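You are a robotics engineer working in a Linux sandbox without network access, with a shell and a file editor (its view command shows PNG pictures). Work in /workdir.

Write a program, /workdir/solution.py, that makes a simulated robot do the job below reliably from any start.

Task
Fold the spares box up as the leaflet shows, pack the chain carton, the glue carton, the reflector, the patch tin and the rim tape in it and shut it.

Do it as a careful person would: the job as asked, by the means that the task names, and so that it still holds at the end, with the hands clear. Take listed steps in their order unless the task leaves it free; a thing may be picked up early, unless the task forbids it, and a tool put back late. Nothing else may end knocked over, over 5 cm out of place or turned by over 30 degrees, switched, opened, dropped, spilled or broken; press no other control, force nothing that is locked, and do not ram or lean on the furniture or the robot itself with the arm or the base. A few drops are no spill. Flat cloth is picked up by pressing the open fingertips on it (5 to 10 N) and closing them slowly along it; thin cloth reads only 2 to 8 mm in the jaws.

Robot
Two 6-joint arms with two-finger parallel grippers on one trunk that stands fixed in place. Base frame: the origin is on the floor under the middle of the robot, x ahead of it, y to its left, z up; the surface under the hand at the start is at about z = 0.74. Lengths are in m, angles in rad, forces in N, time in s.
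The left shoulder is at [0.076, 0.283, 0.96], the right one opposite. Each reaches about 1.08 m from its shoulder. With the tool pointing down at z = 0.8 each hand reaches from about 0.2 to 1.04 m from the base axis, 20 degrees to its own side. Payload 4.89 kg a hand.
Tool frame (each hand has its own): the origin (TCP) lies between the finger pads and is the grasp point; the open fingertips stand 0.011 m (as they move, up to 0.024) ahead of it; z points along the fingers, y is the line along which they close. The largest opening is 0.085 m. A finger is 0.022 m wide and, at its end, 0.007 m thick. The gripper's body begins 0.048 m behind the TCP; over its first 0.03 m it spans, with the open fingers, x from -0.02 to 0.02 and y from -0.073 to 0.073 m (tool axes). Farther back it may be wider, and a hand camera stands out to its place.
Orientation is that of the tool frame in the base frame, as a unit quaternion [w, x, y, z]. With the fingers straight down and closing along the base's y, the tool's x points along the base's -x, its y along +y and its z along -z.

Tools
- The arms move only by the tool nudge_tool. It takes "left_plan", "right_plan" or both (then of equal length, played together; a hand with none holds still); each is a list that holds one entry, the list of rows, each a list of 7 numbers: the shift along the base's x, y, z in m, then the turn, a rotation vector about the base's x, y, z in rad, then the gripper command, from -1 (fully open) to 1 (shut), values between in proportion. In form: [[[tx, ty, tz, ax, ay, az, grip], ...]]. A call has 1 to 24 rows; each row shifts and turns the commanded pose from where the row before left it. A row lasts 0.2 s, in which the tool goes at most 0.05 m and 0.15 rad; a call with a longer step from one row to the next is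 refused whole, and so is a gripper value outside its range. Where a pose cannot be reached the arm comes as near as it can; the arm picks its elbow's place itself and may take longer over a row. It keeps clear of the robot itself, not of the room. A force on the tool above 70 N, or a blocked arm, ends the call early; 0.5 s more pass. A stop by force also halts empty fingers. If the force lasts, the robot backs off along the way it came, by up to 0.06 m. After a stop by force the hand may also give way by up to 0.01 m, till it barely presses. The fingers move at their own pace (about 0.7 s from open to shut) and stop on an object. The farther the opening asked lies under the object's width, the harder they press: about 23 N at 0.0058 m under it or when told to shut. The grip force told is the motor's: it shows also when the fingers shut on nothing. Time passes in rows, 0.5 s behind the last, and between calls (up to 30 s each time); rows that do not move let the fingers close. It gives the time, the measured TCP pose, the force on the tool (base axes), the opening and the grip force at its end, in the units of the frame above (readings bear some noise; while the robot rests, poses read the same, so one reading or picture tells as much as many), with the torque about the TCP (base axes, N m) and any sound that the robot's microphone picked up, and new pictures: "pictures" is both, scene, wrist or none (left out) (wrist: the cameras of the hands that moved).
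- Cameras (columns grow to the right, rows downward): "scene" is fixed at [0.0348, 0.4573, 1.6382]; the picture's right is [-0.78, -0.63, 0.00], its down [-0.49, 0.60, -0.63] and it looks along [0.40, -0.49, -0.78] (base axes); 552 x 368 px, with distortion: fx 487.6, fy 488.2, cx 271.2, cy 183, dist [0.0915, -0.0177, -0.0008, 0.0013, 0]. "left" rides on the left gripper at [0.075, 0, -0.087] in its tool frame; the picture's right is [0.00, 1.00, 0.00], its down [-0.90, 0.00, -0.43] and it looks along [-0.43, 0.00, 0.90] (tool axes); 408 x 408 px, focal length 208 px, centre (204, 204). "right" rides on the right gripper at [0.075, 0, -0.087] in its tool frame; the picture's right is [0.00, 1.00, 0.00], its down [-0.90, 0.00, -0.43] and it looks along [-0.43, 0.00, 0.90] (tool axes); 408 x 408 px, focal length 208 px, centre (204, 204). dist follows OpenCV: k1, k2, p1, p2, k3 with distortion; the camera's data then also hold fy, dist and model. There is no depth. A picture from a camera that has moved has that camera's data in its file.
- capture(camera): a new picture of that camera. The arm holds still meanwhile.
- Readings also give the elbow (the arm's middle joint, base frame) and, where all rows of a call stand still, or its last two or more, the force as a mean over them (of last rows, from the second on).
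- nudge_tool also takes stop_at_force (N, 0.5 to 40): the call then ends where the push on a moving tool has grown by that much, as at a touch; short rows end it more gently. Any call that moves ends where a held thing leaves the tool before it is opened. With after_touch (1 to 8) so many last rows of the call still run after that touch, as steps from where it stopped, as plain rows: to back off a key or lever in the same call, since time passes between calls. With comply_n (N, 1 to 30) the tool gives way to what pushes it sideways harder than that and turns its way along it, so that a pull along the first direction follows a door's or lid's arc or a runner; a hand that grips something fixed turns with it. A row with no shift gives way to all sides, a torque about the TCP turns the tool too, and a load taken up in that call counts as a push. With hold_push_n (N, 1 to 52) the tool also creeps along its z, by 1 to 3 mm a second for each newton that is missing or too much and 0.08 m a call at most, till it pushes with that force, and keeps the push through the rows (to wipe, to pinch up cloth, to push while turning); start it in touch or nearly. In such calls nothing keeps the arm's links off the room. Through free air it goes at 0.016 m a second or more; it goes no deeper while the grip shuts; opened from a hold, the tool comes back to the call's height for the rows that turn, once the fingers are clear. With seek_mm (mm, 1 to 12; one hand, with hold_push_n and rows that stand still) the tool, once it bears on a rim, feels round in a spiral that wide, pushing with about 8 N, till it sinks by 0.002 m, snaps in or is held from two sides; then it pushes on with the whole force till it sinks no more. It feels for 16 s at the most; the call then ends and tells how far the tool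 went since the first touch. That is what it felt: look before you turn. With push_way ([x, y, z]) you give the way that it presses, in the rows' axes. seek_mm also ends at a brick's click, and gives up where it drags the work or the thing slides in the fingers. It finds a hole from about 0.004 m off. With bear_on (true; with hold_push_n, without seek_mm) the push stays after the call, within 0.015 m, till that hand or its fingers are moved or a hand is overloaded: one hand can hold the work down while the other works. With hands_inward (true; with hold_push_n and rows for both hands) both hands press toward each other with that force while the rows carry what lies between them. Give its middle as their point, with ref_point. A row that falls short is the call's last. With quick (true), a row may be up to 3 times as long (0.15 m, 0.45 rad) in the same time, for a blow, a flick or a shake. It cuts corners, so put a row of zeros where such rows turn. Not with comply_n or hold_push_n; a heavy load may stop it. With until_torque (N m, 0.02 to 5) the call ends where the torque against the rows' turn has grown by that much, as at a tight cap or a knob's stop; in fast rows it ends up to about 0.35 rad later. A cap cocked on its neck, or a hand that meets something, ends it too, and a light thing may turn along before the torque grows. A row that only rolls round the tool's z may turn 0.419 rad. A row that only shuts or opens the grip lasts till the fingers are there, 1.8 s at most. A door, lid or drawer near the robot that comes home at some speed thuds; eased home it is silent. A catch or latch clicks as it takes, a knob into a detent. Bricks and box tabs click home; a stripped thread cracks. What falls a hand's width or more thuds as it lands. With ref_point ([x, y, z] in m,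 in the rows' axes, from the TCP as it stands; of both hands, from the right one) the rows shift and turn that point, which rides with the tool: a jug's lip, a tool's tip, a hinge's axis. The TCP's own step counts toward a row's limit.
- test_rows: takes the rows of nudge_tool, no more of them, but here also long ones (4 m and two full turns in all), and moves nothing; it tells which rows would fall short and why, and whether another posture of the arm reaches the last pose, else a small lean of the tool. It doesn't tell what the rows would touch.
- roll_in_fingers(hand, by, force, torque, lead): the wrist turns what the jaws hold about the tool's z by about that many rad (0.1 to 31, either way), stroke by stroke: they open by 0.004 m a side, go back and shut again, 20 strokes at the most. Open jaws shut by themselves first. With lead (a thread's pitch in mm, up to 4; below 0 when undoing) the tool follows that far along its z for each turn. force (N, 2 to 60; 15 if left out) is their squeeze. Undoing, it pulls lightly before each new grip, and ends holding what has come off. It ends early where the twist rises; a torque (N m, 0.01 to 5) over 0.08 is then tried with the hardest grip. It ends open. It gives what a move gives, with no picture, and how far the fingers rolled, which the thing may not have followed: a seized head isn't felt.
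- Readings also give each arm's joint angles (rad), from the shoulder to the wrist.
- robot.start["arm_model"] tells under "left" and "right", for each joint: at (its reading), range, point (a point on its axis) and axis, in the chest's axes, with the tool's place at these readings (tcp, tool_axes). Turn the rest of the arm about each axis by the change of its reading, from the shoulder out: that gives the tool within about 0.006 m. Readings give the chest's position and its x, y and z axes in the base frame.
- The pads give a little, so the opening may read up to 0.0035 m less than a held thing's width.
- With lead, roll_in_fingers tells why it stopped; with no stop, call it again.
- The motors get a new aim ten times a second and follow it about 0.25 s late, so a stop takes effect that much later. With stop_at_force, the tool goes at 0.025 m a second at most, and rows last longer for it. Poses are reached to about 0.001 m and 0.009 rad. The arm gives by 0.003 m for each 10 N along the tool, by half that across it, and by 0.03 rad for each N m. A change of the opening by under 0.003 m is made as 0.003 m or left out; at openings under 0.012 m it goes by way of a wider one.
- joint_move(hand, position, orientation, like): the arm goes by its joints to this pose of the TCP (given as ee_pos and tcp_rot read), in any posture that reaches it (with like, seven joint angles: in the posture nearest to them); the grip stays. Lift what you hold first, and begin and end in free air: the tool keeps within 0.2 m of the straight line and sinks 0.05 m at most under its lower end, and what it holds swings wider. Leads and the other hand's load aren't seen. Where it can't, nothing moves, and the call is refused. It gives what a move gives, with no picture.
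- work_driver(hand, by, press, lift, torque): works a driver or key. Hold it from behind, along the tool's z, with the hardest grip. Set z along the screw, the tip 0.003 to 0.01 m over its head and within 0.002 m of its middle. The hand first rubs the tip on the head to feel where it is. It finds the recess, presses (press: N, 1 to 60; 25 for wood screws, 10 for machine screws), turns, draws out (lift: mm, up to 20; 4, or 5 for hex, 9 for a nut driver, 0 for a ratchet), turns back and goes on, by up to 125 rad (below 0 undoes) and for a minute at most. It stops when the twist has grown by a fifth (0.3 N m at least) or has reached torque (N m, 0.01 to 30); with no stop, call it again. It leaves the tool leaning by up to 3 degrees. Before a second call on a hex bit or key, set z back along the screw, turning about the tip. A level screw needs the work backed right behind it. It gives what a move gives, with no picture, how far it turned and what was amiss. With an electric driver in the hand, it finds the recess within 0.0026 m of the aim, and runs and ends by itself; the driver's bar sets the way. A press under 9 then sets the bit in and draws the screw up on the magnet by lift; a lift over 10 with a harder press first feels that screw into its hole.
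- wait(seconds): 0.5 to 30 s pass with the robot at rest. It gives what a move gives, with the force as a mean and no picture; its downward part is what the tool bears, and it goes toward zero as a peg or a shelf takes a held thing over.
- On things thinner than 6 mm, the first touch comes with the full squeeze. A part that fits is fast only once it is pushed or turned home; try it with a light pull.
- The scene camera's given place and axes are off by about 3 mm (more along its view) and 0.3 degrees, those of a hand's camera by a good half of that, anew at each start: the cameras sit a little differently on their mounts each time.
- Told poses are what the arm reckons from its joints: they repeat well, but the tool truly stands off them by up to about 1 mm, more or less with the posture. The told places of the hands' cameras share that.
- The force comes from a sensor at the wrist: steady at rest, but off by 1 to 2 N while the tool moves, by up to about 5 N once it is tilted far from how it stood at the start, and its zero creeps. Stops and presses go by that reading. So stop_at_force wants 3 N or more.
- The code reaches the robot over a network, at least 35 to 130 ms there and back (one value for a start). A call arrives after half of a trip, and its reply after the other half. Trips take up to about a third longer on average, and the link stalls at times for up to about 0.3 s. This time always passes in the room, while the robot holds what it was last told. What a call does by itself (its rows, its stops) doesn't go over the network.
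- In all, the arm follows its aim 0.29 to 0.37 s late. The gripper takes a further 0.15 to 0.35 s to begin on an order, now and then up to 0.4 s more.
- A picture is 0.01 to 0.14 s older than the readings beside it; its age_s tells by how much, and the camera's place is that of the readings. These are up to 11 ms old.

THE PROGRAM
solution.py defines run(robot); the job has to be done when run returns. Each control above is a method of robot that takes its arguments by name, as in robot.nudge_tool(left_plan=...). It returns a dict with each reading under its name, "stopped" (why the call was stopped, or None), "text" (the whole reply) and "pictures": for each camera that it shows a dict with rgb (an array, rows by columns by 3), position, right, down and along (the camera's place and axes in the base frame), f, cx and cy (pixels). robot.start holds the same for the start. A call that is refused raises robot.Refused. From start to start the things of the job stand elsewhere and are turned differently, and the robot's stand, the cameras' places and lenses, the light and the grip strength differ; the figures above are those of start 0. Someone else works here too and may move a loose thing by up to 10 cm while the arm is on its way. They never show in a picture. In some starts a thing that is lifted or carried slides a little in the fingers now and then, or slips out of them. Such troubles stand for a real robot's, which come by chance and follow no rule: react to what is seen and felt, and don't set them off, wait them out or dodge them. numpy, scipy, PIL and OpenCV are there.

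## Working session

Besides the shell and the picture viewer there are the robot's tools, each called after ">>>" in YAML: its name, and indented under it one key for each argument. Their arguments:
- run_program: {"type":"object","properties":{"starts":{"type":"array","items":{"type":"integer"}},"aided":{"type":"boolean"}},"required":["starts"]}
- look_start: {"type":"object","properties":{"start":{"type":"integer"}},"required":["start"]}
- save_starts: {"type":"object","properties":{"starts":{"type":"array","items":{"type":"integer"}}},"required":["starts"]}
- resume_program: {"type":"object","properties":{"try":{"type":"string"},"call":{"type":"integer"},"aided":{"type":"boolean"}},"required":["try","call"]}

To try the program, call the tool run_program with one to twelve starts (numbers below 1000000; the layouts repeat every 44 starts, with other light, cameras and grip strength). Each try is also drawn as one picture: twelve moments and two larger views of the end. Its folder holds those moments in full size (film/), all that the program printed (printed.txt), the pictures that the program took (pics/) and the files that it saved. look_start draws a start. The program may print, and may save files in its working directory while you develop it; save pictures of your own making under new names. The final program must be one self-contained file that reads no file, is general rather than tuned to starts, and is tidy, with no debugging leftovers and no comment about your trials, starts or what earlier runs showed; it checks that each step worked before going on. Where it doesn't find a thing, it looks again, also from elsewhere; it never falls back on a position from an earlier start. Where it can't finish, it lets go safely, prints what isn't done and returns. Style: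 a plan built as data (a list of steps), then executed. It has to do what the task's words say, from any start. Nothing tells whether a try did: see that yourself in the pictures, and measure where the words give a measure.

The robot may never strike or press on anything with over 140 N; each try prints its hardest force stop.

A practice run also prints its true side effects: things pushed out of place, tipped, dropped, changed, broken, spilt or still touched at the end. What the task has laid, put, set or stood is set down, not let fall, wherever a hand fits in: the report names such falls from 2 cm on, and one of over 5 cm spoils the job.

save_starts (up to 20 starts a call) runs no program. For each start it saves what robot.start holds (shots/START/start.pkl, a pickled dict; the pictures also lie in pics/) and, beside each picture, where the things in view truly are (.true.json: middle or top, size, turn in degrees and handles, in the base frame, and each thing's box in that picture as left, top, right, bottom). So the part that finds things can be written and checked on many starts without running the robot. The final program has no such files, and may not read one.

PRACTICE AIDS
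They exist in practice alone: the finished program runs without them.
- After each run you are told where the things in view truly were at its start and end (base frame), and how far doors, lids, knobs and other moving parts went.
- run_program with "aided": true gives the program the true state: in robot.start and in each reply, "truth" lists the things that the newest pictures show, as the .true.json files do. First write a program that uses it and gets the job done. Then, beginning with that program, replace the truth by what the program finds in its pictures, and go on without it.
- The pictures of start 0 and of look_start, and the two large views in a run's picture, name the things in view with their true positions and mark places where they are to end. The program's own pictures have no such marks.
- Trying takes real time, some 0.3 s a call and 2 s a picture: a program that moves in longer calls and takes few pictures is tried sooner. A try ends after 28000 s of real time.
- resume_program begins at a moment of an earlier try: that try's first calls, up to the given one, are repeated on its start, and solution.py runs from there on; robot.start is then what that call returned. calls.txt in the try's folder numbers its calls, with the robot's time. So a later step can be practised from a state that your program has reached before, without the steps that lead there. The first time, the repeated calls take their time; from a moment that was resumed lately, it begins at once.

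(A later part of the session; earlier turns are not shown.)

View /workdir/tmp/a.png

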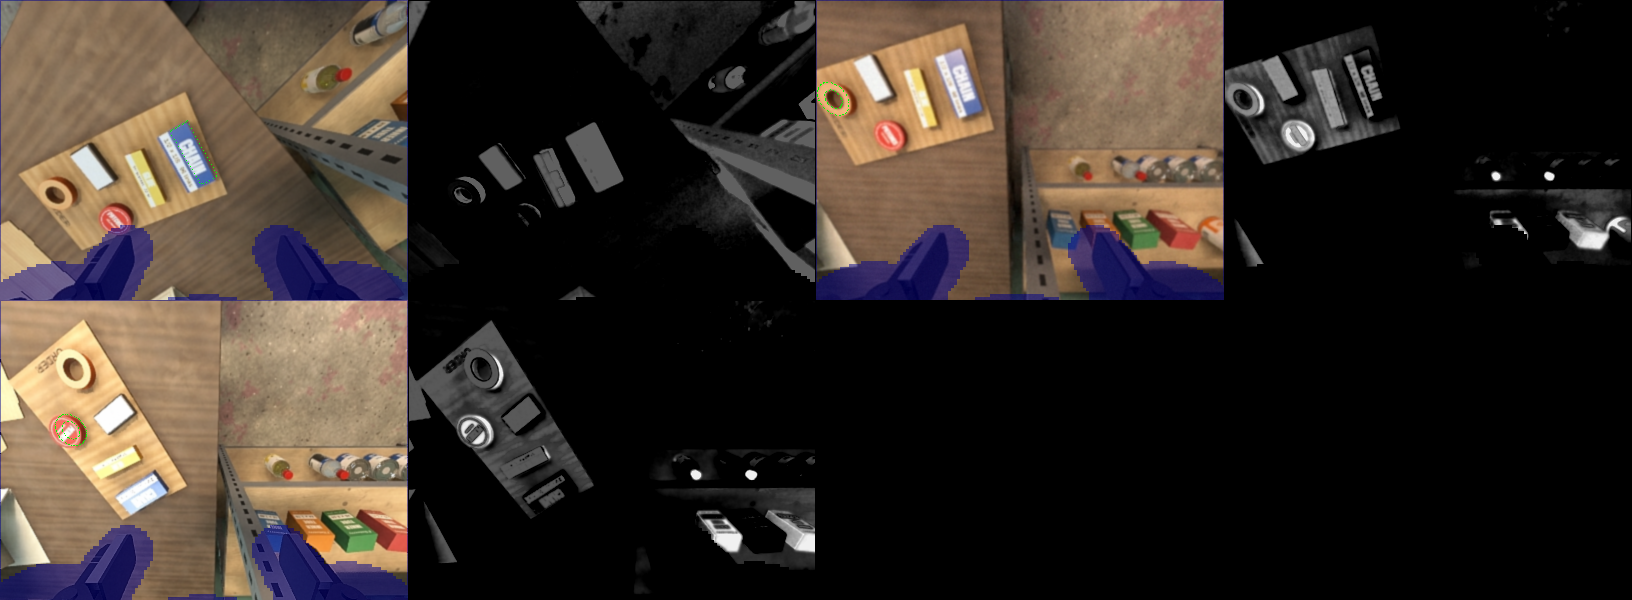

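```bash
cd /workdir && ls src && wc -l src/* && cat mk.sh && cat src/a_base.py src/b_arm.py
```

```text
a_base.py
b_arm.py
c_eyes0.py
c_fit.py
c_model.py
d_fold.py
e_pack0.py
f_plan.py
z_dev.py
   99 src/a_base.py
  310 src/b_arm.py
   37 src/c_eyes0.py
  185 src/c_fit.py
   76 src/c_model.py
  409 src/d_fold.py
   26 src/e_pack0.py
  194 src/f_plan.py
   72 src/z_dev.py
 1408 total
cd /workdir/src; cat a_base.py b_arm.py c_model.py c_fit.py ${EYES:-c_eyes0.py} d_fold.py ${PACK:-e_pack0.py} f_plan.py z_dev.py $1 > ../solution.py
"""Folds the spares box as its leaflet shows, packs the five spares and shuts it.

Work is laid out in the box's own frame, in mm and degrees: the origin lies on the table
under the middle of the floor, +X points to the side nearest the robot, +Y to the lid.
Card springs back, so every crease is bent well past the angle at which it has to rest.
"""
import re
from collections import namedtuple
from functools import lru_cache
from itertools import product

import cv2
import numpy as np
from scipy.spatial.distance import cdist
from scipy.spatial.transform import Rotation

TABLE = 0.74
X, Y, Z = np.eye(3)

# The blank: where its creases lie and how wide its panels are.
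CARD = 3.0
SIDE, EAR, FRONT, KNEE, BACK, WING = 101.4, 88.3, -91.5, -148.0, 91.6, 96.8
WALL, WALL_TOP, LID = 53.1, 6.7, 173.2

# Half the width of a fingertip.
FINGER = 11.0

# A pose of a hand: its fingertips, the way they point, the side of its camera, its opening.
Spot = namedtuple('Spot', 'tip along camera gap', defaults=[0])


class Failed(Exception):
    """A step did not work."""


class Slipped(Failed):
    """What a hand carried has left its fingers."""


def unit(v):
    return v / np.linalg.norm(v, axis=-1, keepdims=True)


def cos_sin(degrees):
    return np.cos(np.radians(degrees)), np.sin(np.radians(degrees))


def dot(a, b):
    return (a * b).sum(-1, keepdims=True)


def turn(vector):
    """The rotation matrix of a rotation vector in rad."""
    return Rotation.from_rotvec(vector).as_matrix()


def heading(degrees):
    return np.array([*cos_sin(degrees), 0])


def span(first, last, step):
    """Evenly spaced values from first to last, at most step apart."""
    return np.linspace(first, last, int(np.ceil(abs(last - first) / step)) + 1)


def upright(x, y, z, camera, gap=0):
    return Spot(np.array([x, y, z], float), -Z, camera, gap)


def raised(spot, z):
    return spot._replace(tip=np.array([spot.tip[0], spot.tip[1], z]))


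class Frame:
    """A frame on the table top: x and y in m and yaw in rad in the base frame, mm inside."""

    def __init__(self, x, y, yaw):
        self.place = np.array([x, y, yaw], float)
        self.origin = np.array([x, y, TABLE])
        self.axes = turn(yaw * Z)

    def to_base(self, points):
        return self.origin + np.asarray(points, float) @ self.axes.T / 1000

    def to_local(self, points):
        return (np.asarray(points, float) - self.origin) @ self.axes * 1000

    def shifted(self, x, y, degrees=0.0):
        return Frame(*self.to_base([x, y, 0])[:2], self.place[2] + np.radians(degrees))

    def toward(self, other, share):
        return Frame(*(self.place + (other.place - self.place) * share))

    def distance(self, other):
        """About how far, in mm, a point of the box lies apart in the two frames."""
        points = 100 * np.array([X, -X, Y, -Y])
        return 1000 * np.linalg.norm(self.to_base(points) - other.to_base(points), axis=1).max()


# ---------------------------------------------------------------- arms

def tip_length(gap):
    """How far, in m, the fingertips stand ahead of the TCP at an opening in mm."""
    return np.interp(gap, [0, 9, 21, 42, 64, 85], [23.7, 24.6, 25.0, 23.4, 19.3, 12.8]) / 1000


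def poses_for(spots, box):
    """The TCP positions and tool axes, in the base frame, for spots in the box's frame."""
    tip, along, camera, gap = (np.array(column, float) for column in zip(*spots))
    along = unit(along)
    camera = unit(camera - along * dot(camera, along))
    tool = box.axes @ np.stack([camera, np.cross(along, camera), along], -1)
    return box.to_base(tip) - tool[:, :, 2] * tip_length(gap)[:, None], tool


def beads(first, last, radius, count):
    """Spheres (x, y, z, radius) along a line, or along each of many lines."""
    centres = np.linspace(first, last, count, axis=-2)
    return np.concatenate([centres, np.full_like(centres[..., :1], radius)], -1)


@lru_cache
def gripper_spheres(gap):
    """The gripper and its camera as spheres in the tool frame, in m."""
    half, tip = gap / 2000, tip_length(gap)
    parts = [beads([0, 0, -0.085], [0, 0, -0.142], 0.043, 3),
             beads([-0.042, 0, -0.095], [-0.042, 0, -0.13], 0.024, 2),
             [[0.08, 0, -0.1, 0.028], [0.05, 0, -0.115, 0.015]]]
    for side in (-1, 1):
        parts += [beads([0, side * (half + 0.001), tip - 0.006],
                        [0, side * (half + 0.004), tip - 0.034], 0.011, 3),
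                  beads([0, side * (half + 0.017), tip - 0.048],
                        [0, side * (0.052 + half / 4), -0.068 - half / 3], 0.018, 4)]
    return np.vstack(parts)


def grippers(tcp, tool, gaps):
    spheres = np.array([gripper_spheres(gap) for gap in np.broadcast_to(gaps, len(tcp))])
    spheres[..., :3] = spheres[..., :3] @ tool.transpose(0, 2, 1) + tcp[:, None]
    return spheres


def clearance(these, those):
    """The least distance in mm from each of many sets of spheres to all of the others."""
    those = those.reshape(-1, 4)
    apart = cdist(these.reshape(-1, 4)[:, :3], those[:, :3]) - those[:, 3]
    return 1000 * (apart.min(1).reshape(these.shape[:-1]) - these[..., 3]).min(-1)


class Arm:
    """One arm's reach and rough shape, with the elbow up, for many poses at once."""

    def __init__(self, model, chest):
        point, axis = np.array(model['point']), np.array(model['axis'])
        self.base = point[0] + chest
        self.side = np.sign(-self.base[1])
        self.upper, self.fore = (np.linalg.norm(np.cross(point[j] - point[i], axis[1]))
                                 for i, j in ((1, 3), (3, 4)))
        self.shoulder, self.offset = np.abs((point[[1, 5]] - point[0]) @ axis[1])
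        self.wrist, self.tool = np.abs(axis[5:] @ (model['tcp'] - point[5]))

    def layout(self, tcp, along):
        """The wrist's middle, the arm's plane as two level ways, and the wrist's forward way."""
        middle = tcp - self.tool * along
        x, y, _ = (middle - self.base).T
        pan = np.arctan2(y, x) - self.side * np.arcsin(np.minimum(1, self.offset / np.hypot(x, y)))
        out = np.stack([np.cos(pan), np.sin(pan), 0 * pan], -1)
        across = np.cross(Z, out)
        return middle, out, self.side * across, unit(np.cross(along, across))

    def roll(self, tcp, tool):
        camera, along = tool[:, :, 0], tool[:, :, 2]
        back = -self.layout(tcp, along)[3]
        return np.arctan2(dot(np.cross(back, camera), along), dot(back, camera))

    def rolls_freely(self, tcp, tool):
        """Whether the wrist can go from each pose to the next without passing its stop."""
        return (np.abs(np.diff(self.roll(tcp, tool), axis=0)) < np.pi).all()

    def rolled(self, tcp, along, roll):
        back = -self.layout(tcp, along)[3]
        camera = np.cos(roll) * back + np.sin(roll) * np.cross(along, back)
        return np.stack([camera, np.cross(along, camera), along], -1)

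    def shape(self, tcp, tool, gaps):
        """The arm as spheres at each pose, and by about how many mm each is within reach."""
        along = tool[:, :, 2]
        middle, out, inward, forward = self.layout(tcp, along)
        knuckle = middle - self.wrist * forward
        r, h = dot(knuckle - self.base, out), dot(knuckle - self.base, Z)
        reach = np.hypot(r, h)
        rise = np.arctan2(h, r) + np.arccos(np.clip(
            (reach ** 2 + self.upper ** 2 - self.fore ** 2) / (2 * reach * self.upper), -1, 1))
        base = self.base + 0 * tcp
        elbow = base + self.upper * (np.cos(rise) * out + np.sin(rise) * Z)
        wrist, shoulder = knuckle - self.offset * inward, self.shoulder * inward
        spheres = np.concatenate([
            beads(base - 0.15 * Z, base, 0.065, 3), beads(base, base + shoulder, 0.065, 3),
            beads(base + shoulder, elbow + shoulder, 0.058, 8),
            beads(elbow + shoulder, elbow, 0.06, 3), beads(elbow, wrist, 0.043, 9),
            beads(wrist - 0.015 * inward, knuckle, 0.043, 4),
            beads(knuckle - 0.02 * forward, middle, 0.043, 4),
            beads(middle - 0.02 * along, middle + 0.1 * along, 0.043, 4),
            grippers(tcp, tool, gaps)], 1)
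        root, end = spheres[:, :14, None], spheres[:, None, 25:]
        fold = np.linalg.norm(root[..., :3] - end[..., :3], axis=-1) - root[..., 3] - end[..., 3]
        ease = np.c_[1000 * (self.upper + self.fore - 0.008 - reach), 1000 * (r - 0.06),
                     1000 * fold.min((1, 2)) - 28, 150 * (2.98 - np.abs(self.roll(tcp, tool)))]
        return spheres, ease.min(1)


class Room:
    """What stands round the box: the robot's slab, the leaflet and the board of spares."""

    def __init__(self):
        self.leaflet = self.board = None

    def clearance(self, spheres):
        """The least distance in mm from each set of spheres to these things."""
        centre, radius = spheres[..., :3], 1000 * spheres[..., 3]
        apart = 1000 * np.hypot(np.maximum(centre[..., 0] - 0.162, 0),
                                np.maximum(centre[..., 2] - 0.8, 0))
        if self.leaflet:
            u, v, z = np.moveaxis(self.leaflet.to_local(centre), -1, 0)
            apart = np.minimum(apart, np.max(
                [np.abs(u) - 215, 0.36 * z - 0.93 * v, z - 268, v - 200], 0))
        if self.board:
            u, v, z = np.moveaxis(self.board.to_local(centre), -1, 0)
            apart = np.minimum(apart, np.max([np.abs(u) - 80, np.abs(v) - 145, z - 33], 0))
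        return (apart - radius).min(-1)


class Hand:
    """Moves one hand through spots of the box's frame."""
    APART = 12

    def __init__(self, rig, name):
        self.rig, self.name, self.other = rig, name, None
        self.arm = Arm(rig.reading['arm_model'][name], np.array(rig.reading['chest position']))
        self.gap = min(85, round(self.opening()))
        self.aim = self.pose()
        self.mount = np.zeros(6)
        self.pin = self.unloaded = self.carrying = None
        self.home = np.array([0.33, -0.58 if name == 'right' else 0.42, 1.09]), turn(np.pi * Y)
        self.parked = self.arm.shape(self.home[0][None], self.home[1][None], 85)[0]

    def read(self, what):
        return np.array(self.rig.reading[f'{self.name}_{what}'], float)

    def pose(self):
        w, x, y, z = self.read('tcp_rot')
        return self.read('ee_pos'), Rotation.from_quat([x, y, z, w]).as_matrix()

    def opening(self):
        return 1000 * float(self.read('finger_gap'))

    def force(self):
        return self.read('wrist_force') @ self.rig.box.axes

    def tip(self):
        tcp, tool = self.pose()
        return self.rig.box.to_local(tcp + tool[:, 2] * tip_length(self.gap))

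    def spheres(self):
        tcp, tool = self.pose()
        return self.arm.shape(tcp[None], tool[None], self.gap)[0]

    def fits(self, spots, box):
        """The arm's spheres at these spots, and its mm to spare while the other is parked."""
        spheres, ease = self.arm.shape(*poses_for(spots, box), [spot.gap for spot in spots])
        return spheres, np.min([ease, self.rig.room.clearance(spheres[:, 3:]) - 3,
                                clearance(spheres, self.other.parked) - self.APART], 0)

    def play(self, rows, **options):
        plan = [[[*map(float, row), 1 - 2 * self.gap / 85] for row in rows]]
        return self.rig.call('nudge_tool', **{f'{self.name}_plan': plan}, **options)

    def follow(self, tcps, tools, step=40, guard=None):
        """Go through poses, step mm a row. With a guard in N, say whether a touch ended it."""
        rows, goals = [], []
        for goal, (tcp, tool) in enumerate(zip(tcps, tools)):
            shift, twist = tcp - self.aim[0], Rotation.from_matrix(tool @ self.aim[1].T).as_rotvec()
            count = int(max(1000 * np.linalg.norm(shift) / step, np.linalg.norm(twist) / 0.14)) + 1
            rows += [np.r_[shift, twist] / count] * count
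            goals += [goal] * count
            self.aim = tcp, tool
        options = {'stop_at_force': guard} if guard else {}
        for first in range(0, len(rows), 24):
            reply = self.play(rows[first:first + 24], **options)
            stopped = reply['stopped'] or ('out of reach' if 'out of reach' in reply['text'] else '')
            if not stopped:
                continue
            self.aim = self.pose()
            let_go = re.search(r'row (\d+).*left the tool', stopped)
            if let_go and self.carrying:
                raise Slipped(f'the {self.carrying} slipped out of the fingers')
            if let_go:
                goal = goals[first + int(let_go[1]) - 1]
                return self.follow(tcps[goal:], tools[goal:], step, guard)
            if guard and reply['stopped']:
                return True
            raise Failed(f'the {self.name} hand was stopped: {stopped}')
        return False

    def move(self, *spots, step=40, guard=None):
        self.gap = spots[-1].gap
        return self.follow(*poses_for(spots, self.rig.box), step, guard)

    def grip(self, gap):
        """Set the opening where the hand stands and return the opening that it reads."""
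        self.gap = gap
        self.play(np.zeros((1, 6)))
        self.rig.wait(0.5)
        return self.opening()

    def rise(self, height=None):
        """Go straight up until the fingertips are over the box, or at least that high."""
        self.aim, self.pin = self.pose(), None
        tcp, tool = self.aim
        rise = ((height or self.rig.headroom) - self.tip()[2]) / 1000
        if rise > 0.002:
            self.follow(tcp + np.minimum(rise, [0.004, 0.01, rise])[:, None] * Z, [tool] * 3)

    def cross(self, tcp, tool):
        """Go to a pose on a way that is clear of the other arm and the room."""
        first, facing = self.pose()
        ends = np.array([first, tcp])
        rolls = self.arm.roll(ends, np.array([facing, tool]))
        count = int(max(np.ptp(rolls) / 0.12, np.linalg.norm(tcp - first) / 0.035)) + 6
        t = np.linspace(0, 1, count)[:, None]
        along = unit(facing[:, 2] * (1 - t) + tool[:, 2] * t)
        line = first + (tcp - first) * t + abs(tcp[2] - first[2]) * t * (1 - t) * Z
        aside = -self.arm.side * Y
        for x, y, z in sorted(product((0, 0.08, -0.08, 0.16), (0, 0.08, 0.16, 0.28), (0, 0.1, 0.2)),
                              key=np.linalg.norm):
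            tcps = line + (x * X + y * aside + z * Z) * np.sin(np.pi * t)
            tools = self.arm.rolled(tcps, along, rolls[0] * (1 - t) + rolls[1] * t)
            spheres, ease = self.arm.shape(tcps, tools, self.gap)
            spare = np.min([ease, self.rig.room.clearance(spheres[:, 3:]) - 10,
                            clearance(spheres, self.other.spheres()) - self.APART - 6], 0)
            if spare.min() > min(0, spare[0], spare[-1]) - 2:
                self.follow(tcps[1:], tools[1:])
                self.aim = self.pose()
                return
        raise Failed(f'the {self.name} hand finds no free way')

    def travel(self, spot, height=None):
        """Go up, across and down to a spot in free air."""
        height = height or self.rig.headroom
        self.rise(height)
        self.gap = spot.gap
        tcps, tools = poses_for([raised(spot, max(height, spot.tip[2]))], self.rig.box)
        self.cross(tcps[0], tools[0])
        self.move(spot)
        self.aim = self.pose()

    def park(self):
        """Go out of the other arm's way."""
        if np.linalg.norm(self.pose()[0] - self.home[0]) > 0.01:
            self.rise()
            self.cross(*self.home)

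    def touch(self, spot, guard=4, step=1):
        """Feel down to a spot; return the fingertips' height at a touch, else None."""
        return self.tip()[2] if self.move(spot, step=step, guard=guard) else None

    def bear(self, push=0 * Z):
        """Press down and stay so, pushing sideways by as many N as asked."""
        excess = (self.force() - self.unloaded + push) * [1, 1, 0]
        self.play([np.r_[self.rig.box.axes @ excess / 3200, 0, 0, 0]] + [np.zeros(6)] * 4,
                  hold_push_n=35, bear_on=True, push_way=[0, 0, -1])
        self.aim = self.pose()


class Rig:
    """The robot with its newest readings, and what is known about the box and the room."""

    def __init__(self, robot):
        self.robot, self.reading, self.clicks = robot, robot.start, 0
        self.box = self.first_box = Frame(0.45, -0.1, np.pi)
        self.room, self.folds, self.headroom = Room(), {}, 110
        self.mounts = {camera: np.zeros(6) for camera in ('scene', 'left', 'right')}
        self.hands = self.left, self.right = Hand(self, 'left'), Hand(self, 'right')
        self.left.other, self.right.other = self.right, self.left

    def call(self, control, **arguments):
        try:
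            reply = getattr(self.robot, control)(**arguments)
        except self.robot.Refused as refusal:
            raise Failed(f'{control} was refused: {refusal}') from refusal
        if 'left_ee_pos' in reply:
            self.reading = reply
        self.clicks += sum(line.count('click') for line in reply['text'].splitlines()
                           if line.startswith('heard'))
        return reply

    def wait(self, seconds):
        self.call('wait', seconds=seconds)

    def park(self):
        """Park both hands, the one that holds the box last unless it hems the other in."""
        first, last = sorted(self.hands, key=lambda hand: hand.pin is not None)
        try:
            first.park()
        except Failed:
            last.park()
            first.park()
        last.park()
```

```bash
cd /workdir && cat src/c_model.py src/c_fit.py src/c_eyes0.py
```

```text
# ---------------------------------------------------------------- the blank's shape

def prism(ring, thickness):
    """A solid as the corners of its two faces."""
    return np.array([ring, np.add(ring, thickness)])


def block(length, width, height, z=0):
    return prism([(length / 2 * u, width / 2 * v, z) for u, v in ((1, 1), (-1, 1), (-1, -1), (1, -1))],
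                 height * Z)


def disc(width, height, z=0):
    return prism([width / 2 * heading(angle) + z * Z for angle in range(0, 360, 15)], height * Z)


def both_halves(*points):
    """A panel's outline from the points of one half, as (along its crease, out from it)."""
    return [*points, *((-u, v) for u, v in reversed(points))]


def panels(folds):
    """The box's panels as named prisms in its frame, with the creases at these angles."""
    found = {}

    def add(name, origin, along, out, up, outline):
        c, s = cos_sin(folds.get(name, 0))
        out, up = c * out + s * up, c * up - s * out
        found[name] = prism(origin + np.array(outline) @ [along, out] - CARD / 2 * up, CARD * up)
        return origin, out, up

    middle = CARD / 2 * Z
    add('floor', middle + FRONT * Y, X, Y, Z, both_halves((SIDE, 0), (SIDE, BACK - FRONT)))
    for side, sx in (('near', X), ('far', -X)):
        origin, out, up = add(f'{side} side', middle + SIDE * sx, Y, sx, Z,
                              both_halves((EAR, 0), (EAR, 53.5)))
        for end, sy in (('back', Y), ('front', -Y)):
            add(f'{side} {end} ear', origin + EAR * sy, out, sy, up,
                [(3.6, 0), (52, 0), (52, 48), (42, 58.6), (3.6, 58.6)])
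    origin, out, up = add('front wall', middle + FRONT * Y, X, -Y, Z,
                          both_halves((103, 0), (103, WALL)))
    origin, out, up = add('wall top', origin + WALL * out, X, out, up,
                          both_halves((99, 0), (99, WALL_TOP)))
    add('inner wall', origin + WALL_TOP * out, X, out, up,
        both_halves((99, 0), (96, 52), (73, 52), (73, 55), (39, 55), (39, 52)))
    origin, out, up = add('back wall', middle + BACK * Y, X, Y, Z,
                          both_halves((102, 0), (102, WALL)))
    origin, out, up = add('lid', origin + WALL * out, X, out, up, both_halves((98, 0), (98, LID)))
    add('flap', origin + LID * out, X, out, up, both_halves((92, 0), (80.5, 44.8)))
    for side, sx in (('near', X), ('far', -X)):
        add(f'{side} wing', origin + WING * sx, out, sx, up,
            [(6, 0), (10.3, 15), (23.3, 28), (40.3, 38), (55.3, 46), (148.3, 46), (166.3, 0)])
    return found


def footprint(folds):
    """Points along the edges of all panels."""
    return np.vstack([np.linspace(panel[0], np.roll(panel[0], 1, 0), 4).reshape(-1, 3)
                      for panel in panels(folds).values()])


def go_looking(rig, hand, target):
    """Bring a hand's camera over a point of the box's frame, clear of the other arm."""
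    home = unit(rig.box.to_local(hand.arm.base) * [1, 1, 0] - target * [1, 1, 0])
    spots = [Spot(target + offset * heading(way) + 250 * Z, -Z, camera, 85)
             for offset in (40, 100, 170, 250) for way in range(0, 360, 30)
             for camera in (heading(way), home)]
    spheres, spare = hand.fits(spots, rig.box)
    spare = np.minimum(spare, clearance(spheres, hand.other.spheres()) - 45)
    cost = [np.linalg.norm(spot.tip - 250 * Z - target - 60 * spot.camera)
            - 30 * spot.camera @ home for spot in spots] - np.minimum(spare, 60)
    if spare.max() < 0:
        raise Failed(f'the {hand.name} hand cannot get a view')
    hand.travel(spots[np.where(spare > 0, cost, np.inf).argmin()])


# ---------------------------------------------------------------- finding shapes in pictures

class View:
    """A picture as logarithms of red, green and blue, blank where the robot is in the way."""

    def __init__(self, rig, camera, picture):
        self.camera, self.mount = camera, rig.mounts[camera]
        self.eye = np.array(picture['position'])
        self.axes = np.array([picture['right'], picture['down'], picture['along']]).T
        self.focus = np.array([picture['f'], picture.get('fy') or picture['f']])
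        self.centre = np.array([picture['cx'], picture['cy']]) - 0.5
        rgb = np.array(picture['rgb'], np.float32)
        if picture.get('dist') is not None:
            lens = np.r_[np.c_[np.diag(self.focus), self.centre], [Z]]
            rgb = cv2.undistort(rgb, lens, np.array(picture['dist']))
        self.logs = np.log(cv2.GaussianBlur(rgb, (0, 0), 0.7) + 6)
        hidden = self.hidden(np.vstack([hand.spheres()[0] for hand in rig.hands]))
        self.logs[hidden | (rgb.sum(-1) == 0)] = np.nan
        self.logs[[0, -1]] = self.logs[:, [0, -1]] = np.nan

    def hidden(self, spheres):
        """Which pixels look at these spheres."""
        rows, columns = self.logs.shape[:2]
        pixels = np.stack(np.meshgrid(np.arange(1, columns, 3), np.arange(1, rows, 3)), -1)
        rays = unit(np.dstack([(pixels - self.centre) / self.focus, 1 + 0 * pixels[..., 0]]))
        rays = rays @ self.axes.T
        away, radius = spheres[:, :3] - self.eye, spheres[:, 3] + 0.004
        beside = (away ** 2).sum(1) - radius ** 2
        mask = (rays @ away[beside > 0].T > np.sqrt(beside[beside > 0])).any(-1)
        return cv2.resize(np.uint8(mask), (columns, rows), interpolation=cv2.INTER_NEAREST) > 0

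    def relative(self, points, nudge=np.zeros(6)):
        """Points of the base frame in the camera's axes, allowing for how it sits on its mount."""
        mount = self.mount + nudge
        return ((points - self.eye) @ self.axes - mount[:3] / 1000) @ turn(np.radians(mount[3:]))

    def project(self, points, nudge=np.zeros(6)):
        seen = self.relative(points, nudge)
        return self.centre + self.focus * seen[..., :2] / np.maximum(seen[..., 2:], 0.01)


def sample(image, pixels):
    """An image's values at pixel places; not a number outside it."""
    places = np.float32(pixels).reshape(-1, pixels.shape[-2], 2)
    values = cv2.remap(image, places, None, cv2.INTER_LINEAR, borderMode=cv2.BORDER_REPLICATE)
    return values.reshape(pixels.shape[:-1] + image.shape[2:])


def corners_of(shape):
    return np.vstack([solid.reshape(-1, 3) for solid in shape.values()])


def outline(shape, eye, spacing):
    """Points of a shape's outline as seen from an eye in its frame.

    Each comes as shares of the corners, with its level way outward and the name of its solid.
    """
    def shadow(points):
        return eye[:2] + (points[:, :2] - eye[:2]) * eye[2] / np.maximum(eye[2] - points[:, 2:], 80)

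    corners = corners_of(shape)
    low = shadow(corners).min(0) - 12
    flat = shadow(corners) - low
    canvas = np.zeros(np.int32(flat.max(0) + 12)[::-1], np.uint8)
    edges, names, first = [], [], 0
    for name, solid in shape.items():
        rings = first + np.arange(solid.size // 3).reshape(2, -1)
        nexts = np.roll(rings, 1, 1)
        for face in (*rings, *np.r_[rings, nexts[::-1]].T):
            cv2.fillPoly(canvas, [np.int32(16 * flat[face])], 1, shift=4)
        edges += [*zip(rings.flat, nexts.flat), *rings.T]
        names += [name] * (3 * rings.shape[1])
        first += rings.size
    a, b = np.array(edges).T
    ends = np.cumsum(np.linalg.norm(flat[b] - flat[a], axis=1) + 1e-6)
    places = np.interp(np.arange(spacing / 2, ends[-1], spacing), np.r_[0, ends], range(len(a) + 1))
    edge, part = np.int32(places), places[:, None] % 1
    shares = np.eye(first)[a[edge]] * (1 - part) + np.eye(first)[b[edge]] * part
    across = unit(flat[b[edge]] - flat[a[edge]]) @ [[0, 1], [-1, 0]]
    probes = shadow(shares @ corners) - low + np.array([2, 6, -2, -6])[:, None, None] * across
    covered = canvas[tuple(np.int32(probes.round()).T[::-1])].T > 0
    side = 1 * (~covered[:2].any(0) & covered[2]) - (~covered[2:].any(0) & covered[0])
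    outward = np.c_[across * side[:, None], 0 * side]
    return shares[side != 0], outward[side != 0], np.array(names)[edge[side != 0]]


def search(views, tint, shape, pivot, turns, xs, ys, spacing=25):
    """The frame in which a shape's outline stands out best, of a grid round a pivot frame."""
    shares, outward, _ = outline(shape, 1e5 * Z, spacing)
    points, margin = shares @ corners_of(shape), 0.7 * (xs[1] - xs[0]) * outward
    pairs = np.vstack([points - margin, points + margin])
    shifts = np.array(list(product(xs, ys, [0])))
    scores = np.zeros((len(turns), len(shifts)))
    for view in views:
        image = tint(view)
        for score, angle in zip(scores, turns):
            frame = pivot.shifted(0, 0, angle)
            seen = view.relative(frame.to_base(pairs))
            moved = view.relative(frame.to_base(shifts)) - view.relative(frame.origin)
            x, y, depth = np.float32(moved.T[:, :, None]) + np.float32(seen.T[:, None])
            depth = np.maximum(depth, 0.01)
            (fx, fy), (cx, cy) = np.float32([view.focus, view.centre])
            inner, outer = np.hsplit(cv2.remap(image, cx + fx * x / depth, cy + fy * y / depth,
                                               cv2.INTER_NEAREST, borderValue=np.nan), 2)
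            score += np.nansum(np.clip(inner - outer, -0.2, 0.2), 1)
    angle, shift = np.unravel_index(scores.argmax(), scores.shape)
    return pivot.shifted(0, 0, turns[angle]).shifted(*shifts[shift, :2])


def edges_near(image, pixels, normals, reach):
    """How far along each normal the image falls most steeply, and by how much."""
    steps = np.arange(-reach - 2, reach + 2.1, 0.5)
    profile = sample(image, pixels[:, None] + steps[:, None] * normals[:, None])
    fall = np.nan_to_num(profile[:, :-6] - profile[:, 6:])
    best = (fall / (1 + (steps[3:-3] / reach) ** 2))[:, 1:-1].argmax(1) + 1
    before, peak, after = (fall[np.arange(len(fall)), best + k] for k in (-1, 0, 1))
    between = np.clip((after - before) / np.maximum(4 * peak - 2 * before - 2 * after, 1e-6), -1, 1)
    seen = np.isfinite(profile[:, len(steps) // 2 + np.array([-4, 0, 4])]).all(1)
    return steps[best + 3] + between / 2, np.where(seen, peak, np.nan)


Fit = namedtuple('Fit', 'frame angles share count parts')


def fit(views, tint, shape, frame, angles=None, spacing=5, reaches=(8, 5, 3, 2, 2), cameras=()):
    """Pull a shape's outline onto the edges in the views; shape takes a dict of angles.

    The mounts of the cameras named are refined too. The result tells how much of the outline
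    was in view and what share of that lies on an edge, in all and for each solid.
    """
    names, given = list(angles or {}), list((angles or {}).values())
    own = 3 + len(names)
    spread = np.r_[30, 30, 10, [4] * len(names), [1.7, 1.7, 1.7, 0.17, 0.17, 0.17] * len(cameras)]
    change, images = np.zeros(len(spread)), [tint(view) for view in views]

    def state(change):
        bent = dict(zip(names, given + change[3:own]))
        return frame.shifted(*change[:3]), bent, dict(zip(cameras, change[own:].reshape(-1, 6)))

    for reach in reaches:
        states = [state(change + step) for step in np.r_[[0 * spread], np.diag(spread / 100)]]
        placed = [place.to_base(corners_of(shape(bent))) for place, bent, _ in states]
        place, bent, _ = states[0]
        found = []
        for view, image in zip(views, images):
            shares, outward, solids = outline(shape(bent), place.to_local(view.eye), spacing)
            pixels = np.array([view.project(shares @ corners, nudges.get(view.camera, np.zeros(6)))
                               for corners, (_, _, nudges) in zip(placed, states)])
            along = np.cross(outward, Z) @ place.axes.T / 1000
            normals = unit(view.project(shares @ placed[0] + along)
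                           - view.project(shares @ placed[0]) + 1e-9) @ [[0, -1], [1, 0]]
            slopes = 100 * ((pixels[1:] - pixels[0]) * normals).sum(-1).T
            found.append((slopes, solids, *edges_near(image, pixels[0], normals, reach)))
        slopes, solids, offsets, falls = map(np.concatenate, zip(*found))
        strength, step = np.clip(np.nan_to_num(falls) / 0.15, 0, 1) ** 2, 0 * change
        for width in (reach, reach / 2, reach / 3):
            weights = strength / (1 + ((offsets - slopes @ step) / width) ** 2) ** 2
            step = np.linalg.solve((slopes.T * weights) @ slopes + np.eye(len(step)),
                                   (slopes.T * weights) @ offsets - change / spread)
        change += step * spread
    place, bent, nudges = state(change)
    for mount, nudge in {view.camera: (view.mount, nudges.get(view.camera, 0))
                         for view in views}.values():
        mount += nudge
    seen = np.isfinite(falls)
    good, solids = ((falls > 0.06) & (np.abs(offsets - slopes @ step) < 1.2))[seen], solids[seen]
    parts = {name: (good[solids == name].sum(), (solids == name).sum()) for name in set(solids)}
    return Fit(place, bent, good.sum() / max(seen.sum(), 1), seen.sum(), parts)


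def card_tint(view):
    """A mix of the colours in which card stands out from the table, be it lit or shaded."""
    return view.logs @ np.float32([-0.3, 1.45, -1])


def paper_tint(view):
    return 0.3 * view.logs[..., 2]


def table_tint(view):
    """How nearly each pixel is as brown as the table and the wooden things on it."""
    brown = view.logs @ np.float32([1.3, -1.1, -0.2])
    return 2 * np.clip(brown - np.nanpercentile(brown, 70), -0.18, -0.08)


# ---------------------------------------------------------------- aided stand-ins
PIV = {'left side': (-101.4, 0), 'right side': (101.4, 0), 'back wall': (0, 91.5), 'front wall': (0, -91.5)}
def truth_of(rig, *cams):
    T = {}
    for c in cams:
        r = rig.call('capture', camera=c)
        for t in r.get('truth', []) or []: T[t['name'].replace('spares box ', '')] = t
    return T
def frame_from(T):
    b = T['spares box']; c = np.array(b['centre'][:2]); yaw = np.radians(b['yaw']); pv = dict(PIV)
    if all(abs(T.get(n, {'now': 9})['now']) < 3 for n in ('back wall', 'lid')): pv.update({'lid': (0, 144.7), 'lid flap': (0, 317.9), 'left lid wing': (-96.8, 231.4), 'right lid wing': (96.8, 231.4)})
    a = np.array([(0, 0)] + [pv[n] for n in pv if n in T]) / 1000; w = np.array([c] + [T[n]['pivot'][:2] for n in pv if n in T])
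    z = (((w - w.mean(0)) @ [1, 1j]) * np.conj((a - a.mean(0)) @ [1, 1j])).sum() + 0.003 * np.exp(1j * yaw); y = np.angle(z) % (2 * np.pi)
    return Frame(*(w.mean(0) - turn(y * Z)[:2, :2] @ a.mean(0)), y)
def look(rig, hand, stay=False):
    if not stay: go_looking(rig, hand, (120 if 'back wall' in rig.folds and 'lid' not in rig.folds else 50) * Y)
    T = truth_of(rig, hand.name); keep(rig, hand, T)
    if 'spares box' not in T: T.update(truth_of(rig, 'scene', hand.other.name))
    if 'spares box' in T: rig.box = frame_from(T)
    log('  look', hand.name[0], rig.box.place.round(3), angles(T))
    return rig.box
def room_from(rig, T):
    t = T['box leaflet']; a = np.radians(t['yaw']); f = Frame(*t['centre'][:2], a)
    if f.to_local(rig.box.origin)[1] > 0: f = Frame(*t['centre'][:2], a + np.pi)
    rig.room.leaflet = f.shifted(0, -96.5)
    t = T['spares board']; rig.room.board = Frame(*t['centre'][:2], np.radians(t['yaw']))
def survey(rig):
    A = {t['name'].replace('spares box ', ''): t for t in rig.reading['truth']}
    rig.box = rig.first_box = frame_from(A)
    rig.park(); T = truth_of(rig, 'scene'); A.update(T); keep(rig, None, T)
    for hand, targets in ((rig.right, (80 * Y, -130 * X)), (rig.left, (-300 * Y, -50 * Y))):
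        for target in targets:
            go_looking(rig, hand, target); T = truth_of(rig, hand.name); A.update(T); keep(rig, hand, T)
        hand.park()
    room_from(rig, A)
```

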